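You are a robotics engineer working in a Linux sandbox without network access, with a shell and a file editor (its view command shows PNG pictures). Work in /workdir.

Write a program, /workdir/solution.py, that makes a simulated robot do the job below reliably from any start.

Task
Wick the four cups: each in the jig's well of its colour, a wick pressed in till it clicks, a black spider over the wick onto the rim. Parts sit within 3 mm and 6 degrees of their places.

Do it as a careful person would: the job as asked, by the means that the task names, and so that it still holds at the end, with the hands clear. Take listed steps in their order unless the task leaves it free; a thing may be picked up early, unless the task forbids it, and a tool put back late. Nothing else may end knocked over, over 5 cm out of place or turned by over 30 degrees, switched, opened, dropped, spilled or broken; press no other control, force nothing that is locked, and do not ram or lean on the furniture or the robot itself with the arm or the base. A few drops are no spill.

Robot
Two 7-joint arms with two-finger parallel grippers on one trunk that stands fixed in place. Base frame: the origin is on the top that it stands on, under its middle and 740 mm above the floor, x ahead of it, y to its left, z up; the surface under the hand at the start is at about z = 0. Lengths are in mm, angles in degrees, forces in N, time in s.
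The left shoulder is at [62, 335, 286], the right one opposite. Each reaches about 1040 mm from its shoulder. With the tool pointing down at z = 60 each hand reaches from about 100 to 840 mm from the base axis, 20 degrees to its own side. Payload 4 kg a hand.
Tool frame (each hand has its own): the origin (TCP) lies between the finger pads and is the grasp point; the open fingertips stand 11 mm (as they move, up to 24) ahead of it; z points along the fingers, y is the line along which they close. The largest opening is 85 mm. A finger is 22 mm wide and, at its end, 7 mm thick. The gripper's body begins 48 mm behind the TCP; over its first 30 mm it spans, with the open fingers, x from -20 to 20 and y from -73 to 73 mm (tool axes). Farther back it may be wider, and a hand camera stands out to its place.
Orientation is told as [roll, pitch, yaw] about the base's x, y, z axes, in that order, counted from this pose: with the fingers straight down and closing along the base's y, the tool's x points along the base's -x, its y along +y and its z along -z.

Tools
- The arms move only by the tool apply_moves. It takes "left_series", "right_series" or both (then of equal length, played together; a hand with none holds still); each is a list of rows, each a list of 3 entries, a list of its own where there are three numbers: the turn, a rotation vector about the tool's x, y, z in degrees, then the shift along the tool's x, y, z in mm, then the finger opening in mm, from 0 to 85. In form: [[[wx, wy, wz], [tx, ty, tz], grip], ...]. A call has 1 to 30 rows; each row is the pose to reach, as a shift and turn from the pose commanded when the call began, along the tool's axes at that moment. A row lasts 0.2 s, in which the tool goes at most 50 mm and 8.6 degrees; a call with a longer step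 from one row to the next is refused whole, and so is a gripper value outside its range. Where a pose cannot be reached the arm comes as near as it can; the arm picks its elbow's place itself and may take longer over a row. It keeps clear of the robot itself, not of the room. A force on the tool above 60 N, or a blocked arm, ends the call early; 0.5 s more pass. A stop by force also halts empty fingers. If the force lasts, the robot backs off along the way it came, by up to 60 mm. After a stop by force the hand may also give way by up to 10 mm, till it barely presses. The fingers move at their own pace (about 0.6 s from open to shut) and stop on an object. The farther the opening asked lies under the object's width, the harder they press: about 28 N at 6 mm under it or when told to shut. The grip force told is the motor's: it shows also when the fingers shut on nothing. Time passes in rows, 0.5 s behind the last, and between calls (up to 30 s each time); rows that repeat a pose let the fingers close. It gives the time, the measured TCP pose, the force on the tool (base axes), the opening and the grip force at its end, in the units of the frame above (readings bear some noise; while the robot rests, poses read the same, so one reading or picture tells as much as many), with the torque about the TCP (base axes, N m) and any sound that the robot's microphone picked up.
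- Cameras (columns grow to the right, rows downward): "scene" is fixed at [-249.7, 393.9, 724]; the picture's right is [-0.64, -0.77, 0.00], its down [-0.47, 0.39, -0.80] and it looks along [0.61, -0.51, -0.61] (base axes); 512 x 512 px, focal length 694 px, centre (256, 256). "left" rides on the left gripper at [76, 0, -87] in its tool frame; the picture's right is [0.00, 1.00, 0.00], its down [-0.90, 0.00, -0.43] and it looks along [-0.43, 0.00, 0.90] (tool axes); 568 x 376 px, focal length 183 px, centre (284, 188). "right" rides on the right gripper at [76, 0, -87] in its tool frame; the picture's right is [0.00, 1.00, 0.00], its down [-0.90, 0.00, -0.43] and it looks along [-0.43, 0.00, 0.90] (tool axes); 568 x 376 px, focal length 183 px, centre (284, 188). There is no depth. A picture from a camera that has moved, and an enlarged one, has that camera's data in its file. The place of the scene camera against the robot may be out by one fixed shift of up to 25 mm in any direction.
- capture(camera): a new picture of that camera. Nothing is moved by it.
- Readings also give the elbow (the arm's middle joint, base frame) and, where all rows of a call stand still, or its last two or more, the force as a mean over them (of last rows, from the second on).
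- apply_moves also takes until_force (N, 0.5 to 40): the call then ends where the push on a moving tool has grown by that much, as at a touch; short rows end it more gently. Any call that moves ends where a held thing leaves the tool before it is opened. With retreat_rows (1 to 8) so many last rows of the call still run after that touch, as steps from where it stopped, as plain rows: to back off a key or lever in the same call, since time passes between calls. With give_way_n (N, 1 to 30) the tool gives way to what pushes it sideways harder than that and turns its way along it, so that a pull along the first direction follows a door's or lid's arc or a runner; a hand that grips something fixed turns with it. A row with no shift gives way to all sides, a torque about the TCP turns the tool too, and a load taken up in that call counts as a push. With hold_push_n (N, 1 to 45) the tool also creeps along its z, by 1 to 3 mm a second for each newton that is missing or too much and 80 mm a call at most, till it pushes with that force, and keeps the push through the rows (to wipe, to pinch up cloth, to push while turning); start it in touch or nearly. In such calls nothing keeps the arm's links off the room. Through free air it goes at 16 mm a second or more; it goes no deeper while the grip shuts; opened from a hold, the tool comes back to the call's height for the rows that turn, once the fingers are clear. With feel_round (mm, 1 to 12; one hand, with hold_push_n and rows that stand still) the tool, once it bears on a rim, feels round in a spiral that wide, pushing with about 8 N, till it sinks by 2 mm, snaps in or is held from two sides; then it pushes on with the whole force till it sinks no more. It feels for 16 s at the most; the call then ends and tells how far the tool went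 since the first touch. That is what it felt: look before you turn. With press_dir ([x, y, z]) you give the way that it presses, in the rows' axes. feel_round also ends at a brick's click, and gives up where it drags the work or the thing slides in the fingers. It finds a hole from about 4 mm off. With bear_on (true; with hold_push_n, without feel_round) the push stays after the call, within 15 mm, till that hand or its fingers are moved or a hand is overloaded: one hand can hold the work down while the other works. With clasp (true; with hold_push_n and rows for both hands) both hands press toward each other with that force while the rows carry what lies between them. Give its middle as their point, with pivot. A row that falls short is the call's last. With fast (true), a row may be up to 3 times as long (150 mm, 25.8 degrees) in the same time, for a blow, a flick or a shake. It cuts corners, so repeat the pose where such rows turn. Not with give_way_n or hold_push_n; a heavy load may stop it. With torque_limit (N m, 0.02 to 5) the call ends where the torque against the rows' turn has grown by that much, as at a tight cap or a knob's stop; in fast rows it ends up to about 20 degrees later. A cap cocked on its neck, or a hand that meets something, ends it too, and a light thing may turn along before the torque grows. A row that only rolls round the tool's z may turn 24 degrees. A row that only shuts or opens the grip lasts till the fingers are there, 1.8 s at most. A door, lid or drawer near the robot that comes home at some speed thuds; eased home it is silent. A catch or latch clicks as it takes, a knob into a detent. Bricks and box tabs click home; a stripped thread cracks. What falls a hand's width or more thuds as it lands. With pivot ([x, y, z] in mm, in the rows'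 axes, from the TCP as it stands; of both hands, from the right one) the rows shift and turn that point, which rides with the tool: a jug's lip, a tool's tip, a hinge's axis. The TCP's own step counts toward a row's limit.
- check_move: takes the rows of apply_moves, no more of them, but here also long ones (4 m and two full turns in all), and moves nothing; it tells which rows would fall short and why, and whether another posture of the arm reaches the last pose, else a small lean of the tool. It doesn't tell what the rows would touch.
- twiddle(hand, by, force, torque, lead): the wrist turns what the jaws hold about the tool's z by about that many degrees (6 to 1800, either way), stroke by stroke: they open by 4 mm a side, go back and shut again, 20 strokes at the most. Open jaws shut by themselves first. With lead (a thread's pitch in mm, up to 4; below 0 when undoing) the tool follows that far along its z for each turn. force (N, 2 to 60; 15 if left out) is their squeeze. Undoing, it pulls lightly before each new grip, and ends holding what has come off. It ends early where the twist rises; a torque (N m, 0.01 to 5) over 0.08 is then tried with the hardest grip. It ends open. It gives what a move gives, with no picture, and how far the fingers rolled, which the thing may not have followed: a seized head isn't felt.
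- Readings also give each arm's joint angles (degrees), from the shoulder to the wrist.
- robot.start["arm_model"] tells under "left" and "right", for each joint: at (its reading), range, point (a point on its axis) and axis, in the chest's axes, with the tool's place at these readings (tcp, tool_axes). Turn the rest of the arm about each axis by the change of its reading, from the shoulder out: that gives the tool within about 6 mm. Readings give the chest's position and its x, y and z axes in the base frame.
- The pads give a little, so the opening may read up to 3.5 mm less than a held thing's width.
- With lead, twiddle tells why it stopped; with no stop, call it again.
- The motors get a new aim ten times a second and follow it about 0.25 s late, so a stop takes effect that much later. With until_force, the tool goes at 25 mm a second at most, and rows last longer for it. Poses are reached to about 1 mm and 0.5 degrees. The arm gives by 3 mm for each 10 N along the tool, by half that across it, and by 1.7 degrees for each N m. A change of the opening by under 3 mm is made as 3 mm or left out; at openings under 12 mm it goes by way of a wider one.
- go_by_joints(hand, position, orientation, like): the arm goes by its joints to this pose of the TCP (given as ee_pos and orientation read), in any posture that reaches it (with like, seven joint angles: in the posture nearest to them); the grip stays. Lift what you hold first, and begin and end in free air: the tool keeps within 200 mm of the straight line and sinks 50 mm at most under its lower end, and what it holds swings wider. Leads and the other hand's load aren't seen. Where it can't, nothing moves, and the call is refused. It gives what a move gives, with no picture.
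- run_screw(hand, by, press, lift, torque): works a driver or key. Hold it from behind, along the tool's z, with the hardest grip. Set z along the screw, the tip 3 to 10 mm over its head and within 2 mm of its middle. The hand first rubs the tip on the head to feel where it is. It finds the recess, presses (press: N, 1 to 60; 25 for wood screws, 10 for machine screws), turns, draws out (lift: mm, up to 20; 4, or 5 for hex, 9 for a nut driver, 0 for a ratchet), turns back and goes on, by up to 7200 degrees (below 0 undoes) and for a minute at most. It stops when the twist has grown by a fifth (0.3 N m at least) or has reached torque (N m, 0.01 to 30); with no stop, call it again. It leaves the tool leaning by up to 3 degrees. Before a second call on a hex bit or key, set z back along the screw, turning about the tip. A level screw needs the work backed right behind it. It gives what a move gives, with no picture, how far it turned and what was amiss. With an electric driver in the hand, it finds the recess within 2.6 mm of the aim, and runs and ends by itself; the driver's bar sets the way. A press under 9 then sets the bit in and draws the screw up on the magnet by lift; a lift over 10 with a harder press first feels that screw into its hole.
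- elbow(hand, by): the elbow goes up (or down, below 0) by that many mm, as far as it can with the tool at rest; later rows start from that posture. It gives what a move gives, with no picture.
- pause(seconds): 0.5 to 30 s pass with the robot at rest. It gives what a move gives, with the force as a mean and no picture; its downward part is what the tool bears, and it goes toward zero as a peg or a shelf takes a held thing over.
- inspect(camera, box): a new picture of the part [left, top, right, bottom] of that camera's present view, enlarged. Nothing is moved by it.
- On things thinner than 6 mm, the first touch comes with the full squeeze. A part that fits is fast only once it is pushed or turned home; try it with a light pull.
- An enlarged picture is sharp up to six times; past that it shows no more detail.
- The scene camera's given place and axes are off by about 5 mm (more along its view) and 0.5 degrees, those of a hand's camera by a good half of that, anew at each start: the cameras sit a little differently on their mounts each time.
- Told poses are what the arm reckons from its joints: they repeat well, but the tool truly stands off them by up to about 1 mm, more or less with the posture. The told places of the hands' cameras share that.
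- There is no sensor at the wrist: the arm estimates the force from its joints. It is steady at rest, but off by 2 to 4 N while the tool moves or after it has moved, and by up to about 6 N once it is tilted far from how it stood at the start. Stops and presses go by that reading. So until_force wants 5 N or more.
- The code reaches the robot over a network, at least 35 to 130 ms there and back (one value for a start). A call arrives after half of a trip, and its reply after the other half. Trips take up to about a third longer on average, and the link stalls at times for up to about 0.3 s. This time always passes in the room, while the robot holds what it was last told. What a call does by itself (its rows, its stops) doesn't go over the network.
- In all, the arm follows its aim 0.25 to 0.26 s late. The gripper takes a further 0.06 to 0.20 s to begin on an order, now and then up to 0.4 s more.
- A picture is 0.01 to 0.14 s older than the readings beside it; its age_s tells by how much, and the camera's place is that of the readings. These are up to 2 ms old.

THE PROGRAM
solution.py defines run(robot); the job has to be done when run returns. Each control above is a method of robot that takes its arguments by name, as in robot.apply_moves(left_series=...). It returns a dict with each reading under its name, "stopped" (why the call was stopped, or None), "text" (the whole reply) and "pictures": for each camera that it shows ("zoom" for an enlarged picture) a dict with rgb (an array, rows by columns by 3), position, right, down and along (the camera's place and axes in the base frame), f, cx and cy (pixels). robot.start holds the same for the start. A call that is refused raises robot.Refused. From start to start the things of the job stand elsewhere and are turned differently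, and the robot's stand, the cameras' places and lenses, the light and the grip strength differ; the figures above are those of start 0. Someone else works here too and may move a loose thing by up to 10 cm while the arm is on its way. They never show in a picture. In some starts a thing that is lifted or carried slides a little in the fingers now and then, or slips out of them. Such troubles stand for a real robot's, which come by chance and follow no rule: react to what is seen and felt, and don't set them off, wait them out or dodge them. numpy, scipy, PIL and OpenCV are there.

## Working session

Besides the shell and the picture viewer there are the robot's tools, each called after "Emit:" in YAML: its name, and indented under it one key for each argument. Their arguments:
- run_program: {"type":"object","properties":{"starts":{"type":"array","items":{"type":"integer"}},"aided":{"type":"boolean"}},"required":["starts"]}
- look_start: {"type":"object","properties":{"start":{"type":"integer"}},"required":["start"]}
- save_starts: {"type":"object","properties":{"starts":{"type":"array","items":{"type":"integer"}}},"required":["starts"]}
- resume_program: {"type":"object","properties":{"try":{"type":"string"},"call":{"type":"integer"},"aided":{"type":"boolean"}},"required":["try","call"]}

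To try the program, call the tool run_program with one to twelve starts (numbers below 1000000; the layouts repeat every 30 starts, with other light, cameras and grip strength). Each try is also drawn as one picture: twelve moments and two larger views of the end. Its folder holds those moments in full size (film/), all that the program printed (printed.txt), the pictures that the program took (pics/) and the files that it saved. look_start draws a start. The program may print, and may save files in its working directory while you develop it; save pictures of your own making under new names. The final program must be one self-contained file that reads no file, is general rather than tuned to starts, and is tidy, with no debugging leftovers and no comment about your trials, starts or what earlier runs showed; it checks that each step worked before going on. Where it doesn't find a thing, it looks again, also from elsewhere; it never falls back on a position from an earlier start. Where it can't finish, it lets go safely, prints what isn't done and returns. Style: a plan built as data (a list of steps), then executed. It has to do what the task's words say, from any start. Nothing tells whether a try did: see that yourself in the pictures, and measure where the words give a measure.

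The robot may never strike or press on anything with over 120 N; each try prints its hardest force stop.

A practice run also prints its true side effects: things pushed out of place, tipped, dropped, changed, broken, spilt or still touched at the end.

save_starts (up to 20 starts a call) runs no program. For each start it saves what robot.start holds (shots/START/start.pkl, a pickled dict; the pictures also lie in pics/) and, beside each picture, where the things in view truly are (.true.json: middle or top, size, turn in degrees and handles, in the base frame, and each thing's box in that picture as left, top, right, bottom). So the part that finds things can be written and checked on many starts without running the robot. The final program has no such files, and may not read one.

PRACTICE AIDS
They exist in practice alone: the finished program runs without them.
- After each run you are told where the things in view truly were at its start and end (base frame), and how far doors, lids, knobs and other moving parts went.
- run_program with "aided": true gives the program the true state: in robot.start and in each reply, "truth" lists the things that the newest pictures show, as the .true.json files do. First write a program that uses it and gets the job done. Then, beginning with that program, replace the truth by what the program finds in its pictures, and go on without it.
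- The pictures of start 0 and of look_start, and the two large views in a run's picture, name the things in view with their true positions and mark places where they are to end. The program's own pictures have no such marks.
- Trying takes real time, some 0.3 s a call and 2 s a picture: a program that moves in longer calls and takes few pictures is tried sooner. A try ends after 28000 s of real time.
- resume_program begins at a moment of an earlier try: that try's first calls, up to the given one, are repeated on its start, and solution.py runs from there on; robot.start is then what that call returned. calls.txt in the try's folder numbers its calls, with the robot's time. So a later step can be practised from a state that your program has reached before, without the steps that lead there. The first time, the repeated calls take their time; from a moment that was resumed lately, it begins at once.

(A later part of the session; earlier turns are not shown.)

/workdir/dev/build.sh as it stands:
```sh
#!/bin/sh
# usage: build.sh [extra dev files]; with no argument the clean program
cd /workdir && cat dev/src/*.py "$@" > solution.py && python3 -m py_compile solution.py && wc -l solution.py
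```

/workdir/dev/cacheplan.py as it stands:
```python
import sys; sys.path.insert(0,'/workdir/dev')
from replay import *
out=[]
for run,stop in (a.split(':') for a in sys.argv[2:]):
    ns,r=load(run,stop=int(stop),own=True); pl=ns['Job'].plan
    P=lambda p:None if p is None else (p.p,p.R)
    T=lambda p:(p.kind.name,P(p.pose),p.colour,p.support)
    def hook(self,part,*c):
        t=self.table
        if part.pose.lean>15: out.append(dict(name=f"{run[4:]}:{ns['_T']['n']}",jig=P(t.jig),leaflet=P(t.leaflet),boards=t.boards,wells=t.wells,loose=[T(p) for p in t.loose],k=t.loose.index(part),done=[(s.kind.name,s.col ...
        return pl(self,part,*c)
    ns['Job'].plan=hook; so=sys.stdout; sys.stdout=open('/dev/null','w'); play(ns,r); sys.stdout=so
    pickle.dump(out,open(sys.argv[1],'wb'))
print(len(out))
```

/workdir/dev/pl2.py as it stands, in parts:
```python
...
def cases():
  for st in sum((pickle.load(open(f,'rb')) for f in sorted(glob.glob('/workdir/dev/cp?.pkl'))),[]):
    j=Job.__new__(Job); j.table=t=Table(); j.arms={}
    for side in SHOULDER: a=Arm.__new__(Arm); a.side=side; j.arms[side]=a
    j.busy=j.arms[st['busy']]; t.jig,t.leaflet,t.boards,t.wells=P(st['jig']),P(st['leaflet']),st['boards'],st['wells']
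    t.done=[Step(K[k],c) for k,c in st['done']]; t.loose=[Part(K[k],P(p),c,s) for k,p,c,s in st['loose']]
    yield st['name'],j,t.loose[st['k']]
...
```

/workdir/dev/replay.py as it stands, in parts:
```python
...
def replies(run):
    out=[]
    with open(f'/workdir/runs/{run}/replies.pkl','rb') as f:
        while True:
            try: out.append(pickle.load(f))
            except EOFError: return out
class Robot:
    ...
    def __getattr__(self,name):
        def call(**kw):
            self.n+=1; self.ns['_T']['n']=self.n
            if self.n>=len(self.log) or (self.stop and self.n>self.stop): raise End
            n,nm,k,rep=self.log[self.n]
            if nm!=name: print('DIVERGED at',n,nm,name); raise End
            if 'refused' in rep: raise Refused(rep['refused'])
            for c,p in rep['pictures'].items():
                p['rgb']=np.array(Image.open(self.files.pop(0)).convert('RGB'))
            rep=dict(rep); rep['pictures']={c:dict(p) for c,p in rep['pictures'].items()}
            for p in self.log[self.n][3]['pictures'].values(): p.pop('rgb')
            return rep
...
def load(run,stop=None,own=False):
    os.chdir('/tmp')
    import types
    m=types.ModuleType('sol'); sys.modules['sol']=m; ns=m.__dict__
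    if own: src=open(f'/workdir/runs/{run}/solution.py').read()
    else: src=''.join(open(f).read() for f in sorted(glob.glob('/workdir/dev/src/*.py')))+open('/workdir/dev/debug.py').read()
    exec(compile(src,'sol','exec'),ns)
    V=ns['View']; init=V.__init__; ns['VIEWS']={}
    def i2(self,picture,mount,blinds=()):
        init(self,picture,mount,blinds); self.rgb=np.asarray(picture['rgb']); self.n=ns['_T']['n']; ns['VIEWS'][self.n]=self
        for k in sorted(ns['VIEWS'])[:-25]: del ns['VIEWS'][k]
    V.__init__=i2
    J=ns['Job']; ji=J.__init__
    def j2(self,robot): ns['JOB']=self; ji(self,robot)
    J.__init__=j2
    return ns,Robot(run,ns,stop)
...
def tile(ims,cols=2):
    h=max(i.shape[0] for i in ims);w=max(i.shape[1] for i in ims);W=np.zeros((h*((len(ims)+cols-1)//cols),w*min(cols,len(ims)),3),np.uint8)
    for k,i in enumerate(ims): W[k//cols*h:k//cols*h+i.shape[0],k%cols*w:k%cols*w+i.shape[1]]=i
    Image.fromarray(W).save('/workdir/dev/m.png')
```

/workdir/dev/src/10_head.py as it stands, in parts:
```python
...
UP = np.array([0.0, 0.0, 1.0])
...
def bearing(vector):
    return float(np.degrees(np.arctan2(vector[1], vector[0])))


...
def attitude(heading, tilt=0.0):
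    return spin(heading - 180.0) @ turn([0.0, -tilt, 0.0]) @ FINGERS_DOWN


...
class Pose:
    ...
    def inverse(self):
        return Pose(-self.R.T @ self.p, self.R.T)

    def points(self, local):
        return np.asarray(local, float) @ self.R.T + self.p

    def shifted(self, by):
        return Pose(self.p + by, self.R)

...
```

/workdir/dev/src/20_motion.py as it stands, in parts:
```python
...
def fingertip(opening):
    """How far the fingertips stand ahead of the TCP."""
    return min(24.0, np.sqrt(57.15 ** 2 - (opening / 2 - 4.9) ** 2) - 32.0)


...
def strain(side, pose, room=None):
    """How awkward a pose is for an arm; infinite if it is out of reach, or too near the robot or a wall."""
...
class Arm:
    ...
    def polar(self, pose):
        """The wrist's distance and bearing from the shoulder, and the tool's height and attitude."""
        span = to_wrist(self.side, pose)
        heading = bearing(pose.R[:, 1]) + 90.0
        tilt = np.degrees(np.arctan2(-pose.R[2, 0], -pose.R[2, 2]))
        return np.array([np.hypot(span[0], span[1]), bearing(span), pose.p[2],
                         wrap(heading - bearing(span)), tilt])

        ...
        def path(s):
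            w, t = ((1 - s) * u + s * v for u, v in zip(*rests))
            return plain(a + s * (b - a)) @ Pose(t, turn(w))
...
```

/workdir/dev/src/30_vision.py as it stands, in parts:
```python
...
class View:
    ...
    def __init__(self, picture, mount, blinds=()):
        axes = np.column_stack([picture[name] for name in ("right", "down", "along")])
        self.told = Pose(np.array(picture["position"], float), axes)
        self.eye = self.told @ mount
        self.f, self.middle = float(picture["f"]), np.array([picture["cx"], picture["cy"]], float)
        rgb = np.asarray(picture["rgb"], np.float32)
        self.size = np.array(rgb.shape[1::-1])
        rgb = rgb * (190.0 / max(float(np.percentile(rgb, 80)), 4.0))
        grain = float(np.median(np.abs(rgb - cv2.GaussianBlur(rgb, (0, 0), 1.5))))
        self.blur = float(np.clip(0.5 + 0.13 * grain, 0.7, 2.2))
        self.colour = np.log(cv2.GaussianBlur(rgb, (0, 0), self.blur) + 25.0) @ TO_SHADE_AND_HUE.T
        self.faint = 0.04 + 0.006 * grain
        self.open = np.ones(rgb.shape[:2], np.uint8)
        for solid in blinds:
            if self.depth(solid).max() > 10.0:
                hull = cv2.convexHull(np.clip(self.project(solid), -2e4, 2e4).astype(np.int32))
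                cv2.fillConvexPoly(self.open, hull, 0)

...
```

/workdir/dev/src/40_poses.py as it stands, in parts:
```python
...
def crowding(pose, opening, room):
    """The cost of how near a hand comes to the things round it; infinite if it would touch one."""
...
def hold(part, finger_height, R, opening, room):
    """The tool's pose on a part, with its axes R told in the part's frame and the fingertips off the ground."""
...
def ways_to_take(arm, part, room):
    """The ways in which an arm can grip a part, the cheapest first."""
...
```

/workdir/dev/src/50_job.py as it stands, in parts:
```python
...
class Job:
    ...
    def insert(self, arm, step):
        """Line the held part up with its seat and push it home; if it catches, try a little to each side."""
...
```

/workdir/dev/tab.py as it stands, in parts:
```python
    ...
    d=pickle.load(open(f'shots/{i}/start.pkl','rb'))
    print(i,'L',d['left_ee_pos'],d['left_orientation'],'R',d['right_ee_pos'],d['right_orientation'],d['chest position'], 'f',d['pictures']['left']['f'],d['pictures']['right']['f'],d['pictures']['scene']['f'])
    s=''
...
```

```bash
cd /workdir/dev; cat > /tmp/a.py <<'E'
import sys; sys.path.insert(0,'/workdir/dev')
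from replay import *
np.set_printoptions(suppress=True,linewidth=200,precision=1)
L=replies('049_start6')
files=sorted((f for f in glob.glob(f'/workdir/runs/049_start6/pics/*.png') if not os.path.basename(f).startswith('000')),key=lambda f:int(os.path.basename(f).split('_')[0]))
k=0; ims=[]
for n,name,kw,rep in L[1:]:
    for c in rep.get('pictures',{}):
        if n in (961,963,967,971,983,1154,1150,1152) or 958<n<964: ims.append(cv2.putText(cv2.resize(np.array(Image.open(files[k]).convert('RGB')),(480,320)),str(n),(4,14),0,.5,(255,255,0)))
        k+=1
    if 955<n<975: print(n,name,kw.get('position') and np.round(kw['position']),rep.get('time'),rep.get('right_ee_pos'),rep.get('right_orientation'),rep.get('right_width'),rep.get('right_joint angles'),rep.get('heard'),rep.get('stopped'))
tile(ims[:9],3)
E
time python3 /tmp/a.py
```

```text
956 go_by_joints [316. 164. 220.] 1266.5 [330.4, -419.4, 329.8] [-0.1, -0.1, 179.9] 85.1 [-16.3, -3.1, 2.2, 105.3, 0.1, 77.9, 18.4] None None
957 go_by_joints [347. 249. 257.] 1268.0 [330.4, -419.4, 329.8] [-0.1, -0.1, 179.9] 85.1 [-16.3, -3.1, 2.2, 105.3, 0.1, 77.9, 18.4] None None
958 go_by_joints [351. 337. 293.] 1269.9 [330.3, -419.4, 329.8] [-0.1, -0.1, 179.9] 85.1 [-16.3, -3.1, 2.2, 105.3, 0.1, 77.9, 18.4] None None
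959 go_by_joints [330. 420. 330.] 1272.2 [330.3, -419.5, 329.8] [-0.1, -0.1, 179.9] 85.1 [-16.3, -3.1, 2.2, 105.3, 0.1, 77.9, 18.4] None None
960 go_by_joints [ 303. -333.  288.] 1273.7 [302.7, -332.7, 288.2] [0.1, 0.2, -170.6] 85.1 [-1.3, -7.5, -0.3, 117.1, 0.0, 70.2, 10.4] None None
961 go_by_joints [ 252. -271.  246.] 1275.2 [252.1, -271.2, 245.8] [0.1, -0.1, -161.1] 85.1 [17.5, -10.7, 0.6, 128.0, 0.2, 62.8, 1.9] None None
962 pause None 1276.3 [252.3, -271.3, 245.8] [0.0, -0.1, -161.0] 85.1 [17.5, -10.6, 0.7, 127.9, 0.2, 62.8, 2.0] None None
963 inspect None None None None None None None None
964 pause None 1277.8 [252.3, -271.3, 245.8] [0.0, -0.1, -161.0] 85.1 [17.5, -10.6, 0.7, 127.9, 0.2, 62.8, 2.0] None None
965 inspect None None None None None None None None
966 pause None 1279.0 [252.3, -271.3, 245.8] [0.0, -0.1, -161.0] 85.1 [17.5, -10.6, 0.7, 127.9, 0.2, 62.8, 2.0] None None
967 inspect None None None None None None None None
968 apply_moves None 1281.9 [252.3, -271.3, 245.8] [0.0, -0.1, -161.0] 24.4 [17.5, -10.6, 0.7, 127.9, 0.2, 62.8, 2.0] None None
969 go_by_joints [ 272. -264.  157.] 1283.6 [271.7, -263.8, 156.5] [0.0, -4.1, -165.0] 24.4 [17.2, 5.5, 0.3, 134.1, -0.2, 44.5, -1.7] None None
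970 pause None 1284.7 [271.9, -263.7, 156.9] [0.0, -4.0, -165.0] 24.4 [17.2, 5.4, 0.3, 134.1, -0.2, 44.5, -1.7] None None
971 inspect None None None None None None None None
972 pause None 1285.8 [271.9, -263.7, 156.8] [0.0, -4.0, -165.0] 24.4 [17.2, 5.4, 0.3, 134.1, -0.2, 44.5, -1.7] None None
973 apply_moves None 1286.6 [271.9, -263.7, 156.9] [0.0, -4.0, -165.0] 24.4 [17.2, 5.4, 0.3, 134.1, -0.2, 44.5, -1.7] None None
974 apply_moves None 1288.0 [271.9, -263.7, 156.8] [0.0, -4.0, -165.0] 84.9 [17.2, 5.4, 0.3, 134.1, -0.2, 44.5, -1.7] None None
real	0m0.757s
user	0m0.777s
sys	0m0.060s
```

View /workdir/dev/m.png

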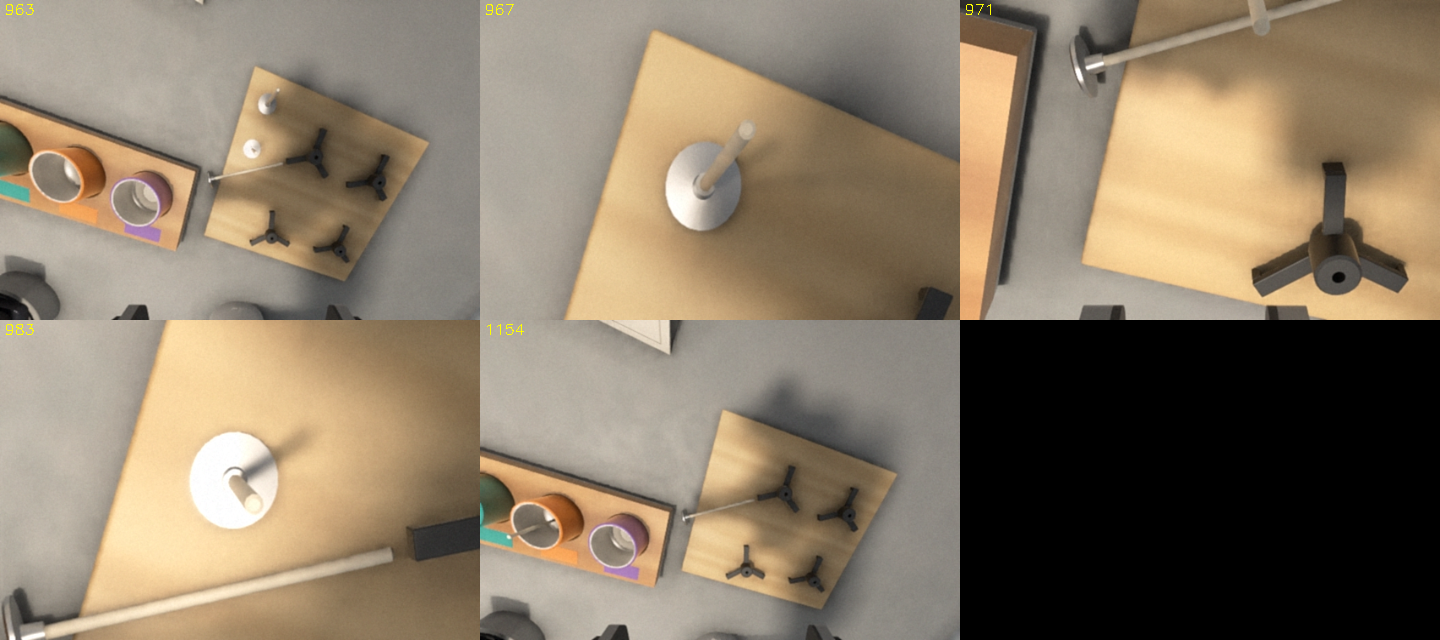

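```bash
cd /workdir/dev; grep -n "no hand\|-> None" ../runs/049_start12/dev.log | cut -c1-170 | head -4; (time python3 cacheplan.py /workdir/dev/cp3.pkl 049_start6:1156) 2>&1 | tail -4 & (python3 cacheplan.py /workdir/dev/cp4.pkl 049_start12:$(grep -m1 -- "-> None" ../runs/049_start12/dev.log | sed 's/.* p0*\([0-9]*\) plan.*/\1/' | awk '{print $1+1}')) 2>&1 | tail -1; wait
```

```text
70: 530.7 p439 plan  wick@[298.4 -86.5  10.2] yaw159 lean95.6 s0.72 -> None 
71: 530.7 p439 plan  wick@[298.4 -86.5  10.2] yaw159 lean95.6 s0.72 -> None 
82: 576.4 p478 plan  wick@[298.4 -86.5  10.2] yaw159 lean95.6 s0.72 -> None 
83: 576.4 p478 plan  wick@[298.4 -86.5  10.2] yaw159 lean95.6 s0.72 -> None 
2

real	3m13.847s
user	3m50.058s
sys	0m9.155s
```

```bash
cd /workdir/dev; sed -n '66,92p' ../runs/049_start12/dev.log | cut -c1-220; cat > /tmp/b.py <<'E'
import sys; sys.path.insert(0,'/workdir/dev')
from pl2 import *
from collections import Counter
for name,j,part in cases():
    if name not in ('start6:1154','start12:439'): continue
    print(name, np.round(part.middle), bearing(part.pose.R[:,2]), [ (p.kind.name,np.round(p.pose.p)) for p in j.table.loose], j.table.jig.p, j.table.jig.yaw)
    room=j.table.room(part)
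    for arm in j.arms.values():
        w=ways_to_take(arm,part,room); print(arm.side,len(w))
        for m in w[:3]: g=part.pose@m.held.inverse(); print('  ',round(m.cost),m.opening,m.held.inverse().p,np.round(arm.polar(g)))
E
python3 /tmp/b.py
```

```text
 428.6 p380 scan [262. -60.] [ wick@[ 364.5 -264.9    8.2] yaw0 lean0.0 s0.87,  wick@[ 316.3 -263.8    8.7] yaw0 lean0.0 s0.91] 
 463.1 p402 search [262. -60. 152.] r150.0 [ wick@[298.1 -86.6  11.7] yaw157 lean95.0 s0.73,  wick@[278.1 107.4  32.7] yaw1 lean90.6 s0.36,  wick@[174.4 -30.1  31.7] yaw-178 lean88.9 s0.34,  wick@[233.1 126.9  34.4] yaw-
 512.2 p431 search [315. -44.   8.] r45.0 [ wick@[298.4 -86.5  10.2] yaw159 lean95.6 s0.72] cpu12
 530.7 p439 scan [315. -44.] [ wick@[298.4 -86.5  10.2] yaw159 lean95.6 s0.72,  wick@[ 364.5 -264.9    8.2] yaw0 lean0.0 s0.87,  wick@[ 316.3 -263.8    8.7] yaw0 lean0.0 s0.91] 
 530.7 p439 plan  wick@[298.4 -86.5  10.2] yaw159 lean95.6 s0.72 -> None 
 530.7 p439 plan  wick@[298.4 -86.5  10.2] yaw159 lean95.6 s0.72 -> None 
 530.7 p439 plan  wick@[ 316.3 -263.8    8.7] yaw0 lean0.0 s0.91 -> cost0 right open24 tcp@[ 0.  0. 88.] to [233.6  -8.2  19. ] yaw44.9 lean0 polar[369.  62. 107.  -2.  -0.] from polar[264.  16.  97.  -1.  -0.] roll0.00 
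 539.7 p445 measure  wick@[ 316.2 -264.2    8.1] yaw-0 lean0.6 s0.91 
 547.5 p453 measure  wick@[ 316.1 -264.4    7.6] yaw-0 lean0.7 s0.91 
 548.8 p454 take r[ 316. -264.   96.] w2.9 
 556.5 p459 in hand shift [0.1 0.1 0.1] turn [-0.2  0.5 -0. ]
 557.7 p461 aim_at [232.6  -7.6  19. ] yaw-0.1 
 563.2 p464 lower above 1.1 F[ 0.1 -0.8 -0.4] 
 566.4 p468     heard snap
 566.4 p468 press True F[-0.9 -3.1 12.1] foot [233.1  -7.9  18.5] 
 576.4 p478 scan [315. -44.] [ wick@[298.4 -86.5  10.2] yaw159 lean95.6 s0.72,  wick@[ 364.5 -264.9    8.2] yaw0 lean0.0 s0.87] 
 576.4 p478 plan  wick@[298.4 -86.5  10.2] yaw159 lean95.6 s0.72 -> None 
 576.4 p478 plan  wick@[298.4 -86.5  10.2] yaw159 lean95.6 s0.72 -> None 
 576.4 p478 plan  wick@[ 364.5 -264.9    8.2] yaw0 lean0.0 s0.87 -> cost0 right open24 tcp@[ 0.  0. 88.] to [233.5 -86.2  19. ] yaw44.9 lean0 polar[302.  55. 107.   4.  -0.] from polar[310.  13.  96.   2.  -0.] roll0.00 
 585.2 p484 measure  wick@[ 363.9 -265.2    7.9] yaw-0 lean0.5 s0.87 
 590.7 p489 measure  wick@[ 364.  -265.4    7.6] yaw-0 lean0.6 s0.87 
 592.0 p490 take r[ 363.6 -265.2   96.2] w2.9 
 598.9 p495 in hand shift [0.2 0.1 0.8] turn [-0.1  0.4  0.1]
 600.1 p497 aim_at [232.  -85.7  19. ] yaw-0.1 
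 605.5 p500     heard snap
 605.5 p500 lower above -0.1 F[ 0.  -1.1 -3.3] 
 606.6 p501 press True F[ 0.1 -1.1 -3.3] foot [232.6 -85.2  19.2] 
start6:1154 [ 294. -266.   11.] -59.212768877295474 [('spider', array([ 334., -415.,    8.])), ('spider', array([ 243., -414.,    8.])), ('spider', array([ 335., -333.,   10.])), ('spider', array([ 231., -322.,    9.])), ('wick', array([ 271., -226.,   11.]))] [225.4 -47.7   0. ] -90.09790564135834
left 0
right 0
start6:1154 [ 294. -266.   11.] -59.212768877295474 [('spider', array([ 334., -415.,    8.])), ('spider', array([ 243., -414.,    8.])), ('spider', array([ 335., -333.,   10.])), ('spider', array([ 231., -322.,    9.])), ('wick', array([ 271., -226.,   11.]))] [225.4 -47.7   0. ] -90.09790564135834
left 0
right 0
start12:439 [315. -44.   6.] 68.67251007598888 [('spider', array([ 329., -415.,    9.])), ('spider', array([ 237., -413.,    9.])), ('spider', array([ 239., -331.,    9.])), ('spider', array([ 341., -342.,   11.])), ('wick', array([298., -87.,  10.])), ('wick', array([ 364., -265.,    8.])), ('wick', array([ 316., -264.,    9.]))] [225.6 -47.2   0. ] -90.09435997654289
left 0
right 0
start12:439 [315. -44.   6.] 68.67251007598888 [('spider', array([ 329., -415.,    9.])), ('spider', array([ 237., -413.,    9.])), ('spider', array([ 239., -331.,    9.])), ('spider', array([ 341., -342.,   11.])), ('wick', array([298., -87.,  10.])), ('wick', array([ 364., -265.,    8.])), ('wick', array([ 316., -264.,    9.]))] [225.6 -47.2   0. ] -90.09435997654289
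left 0
right 0
```

```bash
cd /workdir/dev; cat > /tmp/b.py <<'E'
import sys; sys.path.insert(0,'/workdir/dev')
from pl2 import *
from collections import Counter
seen=set()
for name,j,part in cases():
    if name not in ('start6:1154','start12:439') or name in seen: continue
    seen.add(name); print(name, part.pose.p, part.pose.lean, [np.round(b[:,:2].min(0)).tolist()+np.round(b[:,:2].max(0)).tolist() for b in j.table.boards])
    room=j.table.room(part)
    for arm in j.arms.values():
        C=Counter(); bites=[]
        kind, shaft, corners = part.kind, part.shaft, part.corners
        tip, lean, uphill = fingertip(kind.width), part.pose.lean, bearing(part.pose.R[2])
        tilts = np.outer((1, -1), lean + np.arange(-64, 33, 8)).ravel()
        for tilt, heading in product(tilts, uphill + np.arange(0, 360, 15)):
            R = attitude(heading, tilt)
            _, roll, down = (part.pose.R @ R)[2]
            if abs(roll) > 0.65 or down > -0.4: continue
            for fh,opening in product(kind.finger_heights,kind.openings):
                pose = hold(part, fh, R, opening, room)
                x, _, z = pose.inverse().points(shaft).T
                bite = np.max(np.minimum(11.0 - np.abs(x), tip - z))
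                x, y, z = pose.inverse().points(corners).T
                crushed = (np.abs(x) < 14.0) & (np.abs(y) > kind.width / 2 + 1.5) & (z < tip + 1.0)
                s=strain(arm.side,pose,room)==np.inf; c=crowding(pose,opening,room)==np.inf; s2=strain(arm.side,pose.shifted(UP*70))==np.inf
                C[('bite' if bite<3 else '')+(' crush' if crushed.any() else '')+(' deep' if z.min()<-44 else '')+(' strain' if s else '')+(' strain2' if s2 else '')+(' crowd' if c else '')]+=1
                if not(s or c or s2 or crushed.any()): bites.append((round(bite,1),round(tilt),fh,round(roll,2)))
        print(arm.side,C.most_common(),sorted(bites)[-5:])
E
python3 /tmp/b.py
```

```text
start6:1154 [ 270.6 -226.1   10.5] 89.94910704277875 [[194.0, -460.0, 396.0, -238.0], [179.0, 151.0, 378.0, 350.0]]
left [('bite strain strain2', 758), ('bite strain strain2 crowd', 330), ('bite', 79), ('bite crowd', 31), ('bite strain crowd', 25), ('bite strain', 25), ('bite crush strain strain2 crowd', 6), ('bite strain2', 2), ('bite strain2 crowd', 2), ('bite crush strain strain2', 2)] [(np.float64(2.3), -98, 26.0, np.float64(0.0)), (np.float64(2.6), -90, 10.0, np.float64(0.0)), (np.float64(2.6), -90, 10.0, np.float64(0.0)), (np.float64(2.6), -90, 26.0, np.float64(0.0)), (np.float64(2.6), -90, 26.0, np.float64(0.0))]
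right [('bite', 492), ('bite strain strain2', 260), ('bite crowd', 232), ('bite strain strain2 crowd', 132), ('bite strain', 98), ('bite strain crowd', 24), ('bite strain2', 14), ('bite crush crowd', 4), ('bite crush', 2), ('bite crush strain crowd', 2)] [(np.float64(2.2), 82, 26.0, np.float64(0.0)), (np.float64(2.2), 82, 45.0, np.float64(0.0)), (np.float64(2.2), 82, 45.0, np.float64(0.0)), (np.float64(2.2), 82, 64.0, np.float64(0.0)), (np.float64(2.2), 82, 64.0, np.float64(0.0))]
start12:439 [298.4 -86.5  10.2] 95.61070631231104 [[178.0, 160.0, 363.0, 345.0], [188.0, -462.0, 393.0, -237.0], [273.0, -237.0, 454.0, -56.0]]
left [('bite crowd', 395), ('bite', 347), ('bite strain strain2 crowd', 271), ('bite strain crowd', 112), (' crowd', 31), ('bite strain', 29), ('bite strain strain2', 28), ('bite crush crowd', 14), ('bite strain2 crowd', 13), ('bite crush strain strain2 crowd', 5), (' strain strain2', 4), ('bite strain2', 3), ('bite crush strain crowd', 3), ('bite crush', 2), ('bite crush strain strain2', 2), (' strain crowd', 1)] [(np.float64(3.0), -64, 45.0, np.float64(0.0)), (np.float64(3.0), -56, 45.0, np.float64(0.0)), (np.float64(3.0), -56, 45.0, np.float64(0.0)), (np.float64(3.0), 64, 45.0, np.float64(0.0)), (np.float64(3.0), 64, 45.0, np.float64(0.0))]
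right [('bite crowd', 398), ('bite', 300), ('bite strain strain2 crowd', 291), ('bite strain strain2', 83), ('bite strain crowd', 52), ('bite strain2 crowd', 50), ('bite strain', 16), (' strain strain2 crowd', 14), (' crowd', 14), ('bite crush strain strain2 crowd', 12), ('bite crush strain crowd', 10), ('bite strain2', 8), (' strain strain2', 4), ('bite crush', 4), (' strain crowd', 2), (' strain2 crowd', 2)] [(np.float64(2.9), -72, 45.0, np.float64(0.0)), (np.float64(3.0), -64, 45.0, np.float64(0.0)), (np.float64(3.0), -64, 45.0, np.float64(0.0)), (np.float64(3.0), -56, 45.0, np.float64(0.0)), (np.float64(3.0), -56, 45.0, np.float64(0.0))]
```

```bash
cd /workdir; for d in runs/04[6-9]_*; do echo $d $(grep " survey " $d/dev.log | head -2 | sed 's/.*boards//; s/array//g'); done
```

```text
runs/046_start16 [([ 239.8, -202.5]), ([222.1, 383.1])] cpu4 [([ 239.8, -202.5]), ([222.1, 383.1])] cpu3
runs/046_start2 [([ 288.8, -202.5]), ([290.8, 396.2])] cpu3 [([ 288.8, -202.5]), ([290.8, 396.2])] cpu3
runs/047_start2
runs/048_start11 [([ 286.4, -293.9]), ([293.5, 291.5])] cpu5 [([ 286.4, -293.9]), ([293.5, 291.5])] cpu4
runs/048_start13 [([ 353.8, -344.3]), ([327.6, 252.5])] cpu4 [([ 353.8, -344.3]), ([327.6, 252.5])] cpu4
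runs/048_start16 [([ 240. , -202.4]), ([221.8, 383.2])] cpu4 [([ 240. , -202.4]), ([221.8, 383.2])] cpu4
runs/048_start18 [([ 345.3, -348.1]), ([338.5, 233.3])] cpu4 [([ 345.3, -348.1]), ([338.5, 233.3])] cpu4
runs/048_start2 [([ 288.8, -202.5]), ([291.1, 396.2])] cpu4 [([ 288.8, -202.5]), ([291.1, 396.2])] cpu4
runs/048_start22 [([ 339.5, -201.7]), ([345. , 395.8])] cpu4 [([ 339.5, -201.7]), ([345. , 395.8])] cpu4
runs/048_start24 [([ 290. , -302.8]), ([274.1, 287.3])] cpu5 [([ 290. , -302.8]), ([274.1, 287.3])] cpu4
runs/048_start25 [([ 240.6, -351.9]), ([240.8, 234.7])] cpu4 [([ 240.6, -351.9]), ([240.8, 234.7])] cpu4
runs/048_start28 [([ 339.1, -301.2]), ([348.5, 288. ])] cpu5 [([ 339.1, -301.2]), ([348.5, 288. ])] cpu4
runs/048_start29 [([ 341.1, -400.8]), ([336.3, 194.7])] cpu5 [([ 341.1, -400.8]), ([336.3, 194.7])] cpu4
runs/048_start4 [([ 339.2, -201.6]), ([327.3, 387.5])] cpu5 [([ 339.2, -201.6]), ([327.3, 387.5])] cpu4
runs/048_start7 [([ 340.4, -300.8]), ([324.8, 294.3])] cpu4 [([ 340.4, -300.8]), ([324.8, 294.3])] cpu3
runs/049_start0 [([ 339.9, -353.7]), ([339. , 242.8])] cpu5 [([ 339.9, -353.7]), ([339. , 242.8])] cpu4
runs/049_start1 [([ 340.4, -353.6]), ([334.2, 231.8])] cpu5 [([ 340.4, -353.6]), ([334.2, 231.8])] cpu4
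runs/049_start10 [([ 298.3, -301. ]), ([290.4, 292.1])] cpu5 [([ 298.3, -301. ]), ([290.4, 292.1])] cpu4
runs/049_start12 [([ 290. , -349.8]), ([268.5, 252.8])] cpu6 [([270.4, 252.7]), ([ 290.6, -349.6]), ([ 363.8, -146.3])] cpu5
runs/049_start14 [([ 293.2, -356.4]), ([297. , 244.6])] cpu5 [([ 293.2, -356.4]), ([297. , 244.6])] cpu4
runs/049_start15 [([ 289.6, -303.3]), ([291.7, 287.4])] cpu5 [([ 289.6, -303.3]), ([291.7, 287.4])] cpu4
runs/049_start17 [([ 344.5, -361.4]), ([340.1, 234.8])] cpu5 [([ 344.5, -361.4]), ([340.1, 234.8])] cpu5
runs/049_start3 [([ 339.3, -251.6]), ([327.5, 343.8])] cpu6 [([ 339.3, -251.6]), ([327.5, 343.8])] cpu5
runs/049_start5 [([ 347., -351.]), ([347.7, 242.1])] cpu5 [([ 347., -351.]), ([347.7, 242.1])] cpu4
runs/049_start6 [([ 294.9, -349.2]), ([278.7, 250.4])] cpu5 [([ 294.9, -349.2]), ([278.7, 250.4])] cpu4
runs/049_start8 [([ 340.5, -302.7]), ([332.5, 303. ])] cpu5 [([ 340.5, -302.7]), ([332.5, 303. ])] cpu5
runs/049_start9 [([ 339.7, -402.7]), ([346. , 193.6])] cpu5 [([ 339.7, -402.7]), ([346. , 193.6])] cpu5
```

```bash
cd /workdir; echo "spider test drops: $(cat runs/*/dev.log | grep -c 'TESTDROP spider')"; echo "plans with leaning spiders:"; grep -H "plan  spider" runs/*/dev.log | awk '{for(i=1;i<=NF;i++) if($i ~ /^lean/){v=substr($i,5)+0; if(v>15) print $1,$2,$3,$i,$(i+1),$(i+3); break}}' | sed 's/runs.//; s/.dev.log//' | head -20; echo "real slips:"; cat runs/*/printed.txt | grep -i "left the tool" | sed 's/ for the.*//' | sort | uniq -c; ls -d runs/*/ | wc -l
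```

```text
spider test drops: 20
plans with leaning spiders:
real slips:
      1 SETBACK the left hand did not get there (stopped in row 1 (left hand): the held thing left the tool; the commanded pose is now the measured one)
      2 SETBACK the left hand did not get there (stopped in row 4 (left hand): the held thing left the tool; the commanded pose is now the measured one)
      1 SETBACK the right hand did not get there (stopped in row 10 (right hand): the held thing left the tool; the commanded pose is now the measured one)
      3 SETBACK the right hand did not get there (stopped in row 5 (right hand): the held thing left the tool; the commanded pose is now the measured one)
      1 SETBACK the right hand did not get there (stopped in row 8 (right hand): the held thing left the tool; the commanded pose is now the measured one)
     10 With the cup
      5 With the spider
      6 With the wick
      1 l  [238.7 221.3 144.9] J [ 53  11  26 132  -5  48   8] F [0.6 1.3 0.8] w 41.5 stopped in row 4 (left hand): the held thing left the tool; the commanded pose is now the  []
      1 l  [263.8 432.5 145.3] J [-29  10  -2 131   0  46   0] F [-0.2  2.   0.6] w 44.4 stopped in row 1 (left hand): the held thing left the tool; the commanded pose is now the  []
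      1 l  [384.  190.3 144.8] J [ 50  21  35 118 -17  45  19] F [-0.6  1.6 -1.5] w 43.2 stopped in row 4 (left hand): the held thing left the tool; the commanded pose is now the  []
      1 r  [ 274.  -283.   163.2] J [ 15   6   0 131   3  49  17] F [-0.4 -1.2 -2.7] w 6.4 stopped in row 10 (right hand): the held thing left the tool; the commanded pose is now th ['thud']
      1 r  [ 290.3 -133.8  213.9] J [  9  12 -36 114   8  60  -8] F [-1.3 -1.7  0.3] w 0.0 stopped in row 5 (right hand): the held thing left the tool; the commanded pose is now the ['thud']
      1 r  [ 343.7 -338.1  162.4] J [  8  14  12 121  -3  52   5] F [ 1.5  1.1 -1.4] w 6.1 stopped in row 5 (right hand): the held thing left the tool; the commanded pose is now the ['thud']
      1 r  [ 344.1 -120.3  162.5] J [ 26  20 -13 111   6  52  -5] F [ 0.7 -0.6  0.3] w 6.5 stopped in row 8 (right hand): the held thing left the tool; the commanded pose is now the []
      1 r  [ 412.1 -167.1  189.4] J [ 22  18  -2 107   0  53   0] F [-0.3  0.  -1.1] w 0.0 stopped in row 5 (right hand): the held thing left the tool; the commanded pose is now the []
115
```

```bash
cd /workdir; cat dev/snap.py dev/t_rest.py dev/ed.py; cp -r dev/src dev/src_v3a; grep -n "squeeze\|\.release\|kind\.width" dev/src/*.py | cut -c1-170
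```

```text
"""snap.py test.py run:call ... : builds a solution that restores the job's state after one of those calls and runs test(job, robot)."""
import sys,base64,subprocess,zlib;sys.path.insert(0,'/workdir/dev')
from replay import *
def state(run,call):
    cache=f'/workdir/runs/{run}/state{call}.pkl'
    if not os.path.exists(cache):
        ns,r=load(run,stop=call,own=True);play(ns,r);J=ns['JOB'];j=J.table
        P=lambda p:None if p is None else (p.p.tolist(),p.R.tolist())
        T=lambda p:None if p is None else (p.kind.name,P(p.pose),p.colour,p.support)
        rep=[x[3] for x in r.log[:call+1] if 'left_ee_pos' in x[3]][-1]
        st=dict(key=[float(rep['time'])]+list(rep['left_ee_pos'])+list(rep['right_ee_pos']),name=f'{run}:{call}',jig=P(j.jig),leaflet=P(j.leaflet),boards=[b.tolist() for b in j.boards],wells=j.wells,loose=[T(p) for p in j.loose],
            seated=[(s.kind.name,s.colour,None) for s in j.done],lost={k.name:list(map(float,v)) for k,v in j.lost_at.items()},busy=J.busy.side,
            arms={s:(P(a.camera.mount),a.opening,T(a.holds),P(a.aim),a.release) for s,a in J.arms.items()})
        pickle.dump(st,open(cache,'wb'))
    return pickle.load(open(cache,'rb'))
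if __name__=='__main__':
    S=[state(a.split(':')[0],int(a.split(':')[1])) for a in sys.argv[2:]]
    open('/workdir/dev/restore.py','w').write(f'''
import base64, zlib
_ST = pickle.loads(zlib.decompress(base64.b64decode({base64.b64encode(zlib.compress(pickle.dumps(S)))!r})))
def restore(robot):
    J = Job(robot); j = J.table; K = {{k.name: k for k in KINDS}}; r = robot.start
    s = min(_ST, key=lambda s: np.abs(np.array(s['key']) - np.r_[r['time'], r['left_ee_pos'], r['right_ee_pos']]).sum()); dlog('restored', s['name'])
    P = lambda p: None if p is None else Pose(np.array(p[0]), np.array(p[1]))
    T = lambda t: None if t is None else Part(K[t[0]], P(t[1]), t[2], t[3])
    j.jig, j.leaflet, j.boards, j.wells = P(s['jig']), P(s['leaflet']), [np.array(b) for b in s['boards']], s['wells']
    j.loose = [T(t) for t in s['loose']]; j.done = [Step(K[k], c) for k, c, t in s['seated']]
    j.lost_at = {{K[k]: np.array(v) for k, v in s.get('lost', {{}}).items()}}; J.busy = J.arms[s['busy']]
    for side, (m, o, h, a, *rel) in s['arms'].items():
        arm = J.arms[side]; arm.camera.mount, arm.opening, arm.holds, arm.aim = P(m), o, T(h), P(a); arm.release = (rel or [85.0])[0]
    return J
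def _run(robot): test(restore(robot), robot)
''')
    subprocess.run(['/workdir/dev/build.sh','dev/debug.py','dev/restore.py',sys.argv[1]])
def test(job, robot):
    t = job.table
    kinds = [CUP] if not t.done else [WICK, SPIDER]
    side = 1 if not t.done else -1
    t.loose = []
    for arm in [job.busy] + [a for a in job.arms.values() if a is not job.busy]:
        arm.holds = None; arm.park(t.hurdles())
    for board, kind in product(t.boards, KINDS):
        if t.missing(kind) and (board.mean(0)[1] > 0) == (kind is CUP): job.scan(board.mean(0), kind)
    for kind in kinds:
        t.lost_at[kind] = t.jig.p + [30, 110 * side, 0]
    for step in [s for s in make_plan(t) if s.kind in kinds]:
        job.carry_out(step)
    job.review(); job.withdraw()
    print('done:', len(t.done))
def sub(f,a,b):
    f='/workdir/dev/src/'+f if '/' not in f else f
    s=open(f).read(); assert s.count(a)==1,(f,a,s.count(a)); open(f,'w').write(s.replace(a,b))
dev/src/20_motion.py:131:        self.release = 85.0     # the opening that lets go of it
dev/src/20_motion.py:137:        return self.holds is not None and self.holds.kind.squeeze + 1.5 < self.width < self.holds.kind.width + 3.0
dev/src/35_things.py:46:    squeeze: float
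dev/src/35_things.py:60:    width=52.0, shaft=(4.0, 56.0), openings=(66.0, 59.0), squeeze=46.0, finger_heights=(34.0, 18.0, 42.0),
dev/src/35_things.py:70:    width=3.0, shaft=(10.0, 88.0), openings=(24.0, 13.0), squeeze=0.0, finger_heights=(64.0, 26.0, 45.0, 10.0, 74.0),
dev/src/35_things.py:86:    width=15.4, shaft=(10.0, 24.0), openings=(30.0, 23.0), squeeze=8.0, finger_heights=(12.0,), finger_depth=4.0,
dev/src/35_things.py:136:        return self.kind is other.kind and gaps.min() < 5.0 + 0.6 * self.kind.width
dev/src/40_poses.py:47:    kind, tip = part.kind, fingertip(part.kind.width)
dev/src/40_poses.py:50:    across = np.outer((-1, 1), (kind.width / 2, opening / 2, opening / 2 + 7.0)).ravel()
dev/src/40_poses.py:58:    tip, lean, uphill = fingertip(kind.width), part.pose.lean, bearing(part.pose.R[2])
dev/src/40_poses.py:71:            crushed = (np.abs(x) < 14.0) & (np.abs(y) > kind.width / 2 + 1.5) & (z < tip + 1.0)
dev/src/45_table.py:72:                and min(apart(point, self.seat(step).p) for point in part.shaft) < CUP_RADIUS + part.kind.width / 2]
dev/src/50_job.py:179:        arm.grip(kind.squeeze)
dev/src/50_job.py:180:        arm.holds, arm.release = Part(kind, goal.inverse() @ grasp() @ move.held, part.colour), move.opening
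dev/src/50_job.py:188:        pinch = arm.pose.points(UP * (fingertip(kind.width) - kind.finger_depth))
dev/src/50_job.py:213:        if crowding(pose, arm.release, self.table.room()) == np.inf:
dev/src/50_job.py:231:        arm.grip(arm.release)
dev/src/50_job.py:344:        part, way = arm.load, [Move(arm, arm.release, arm.holds.pose)]
```

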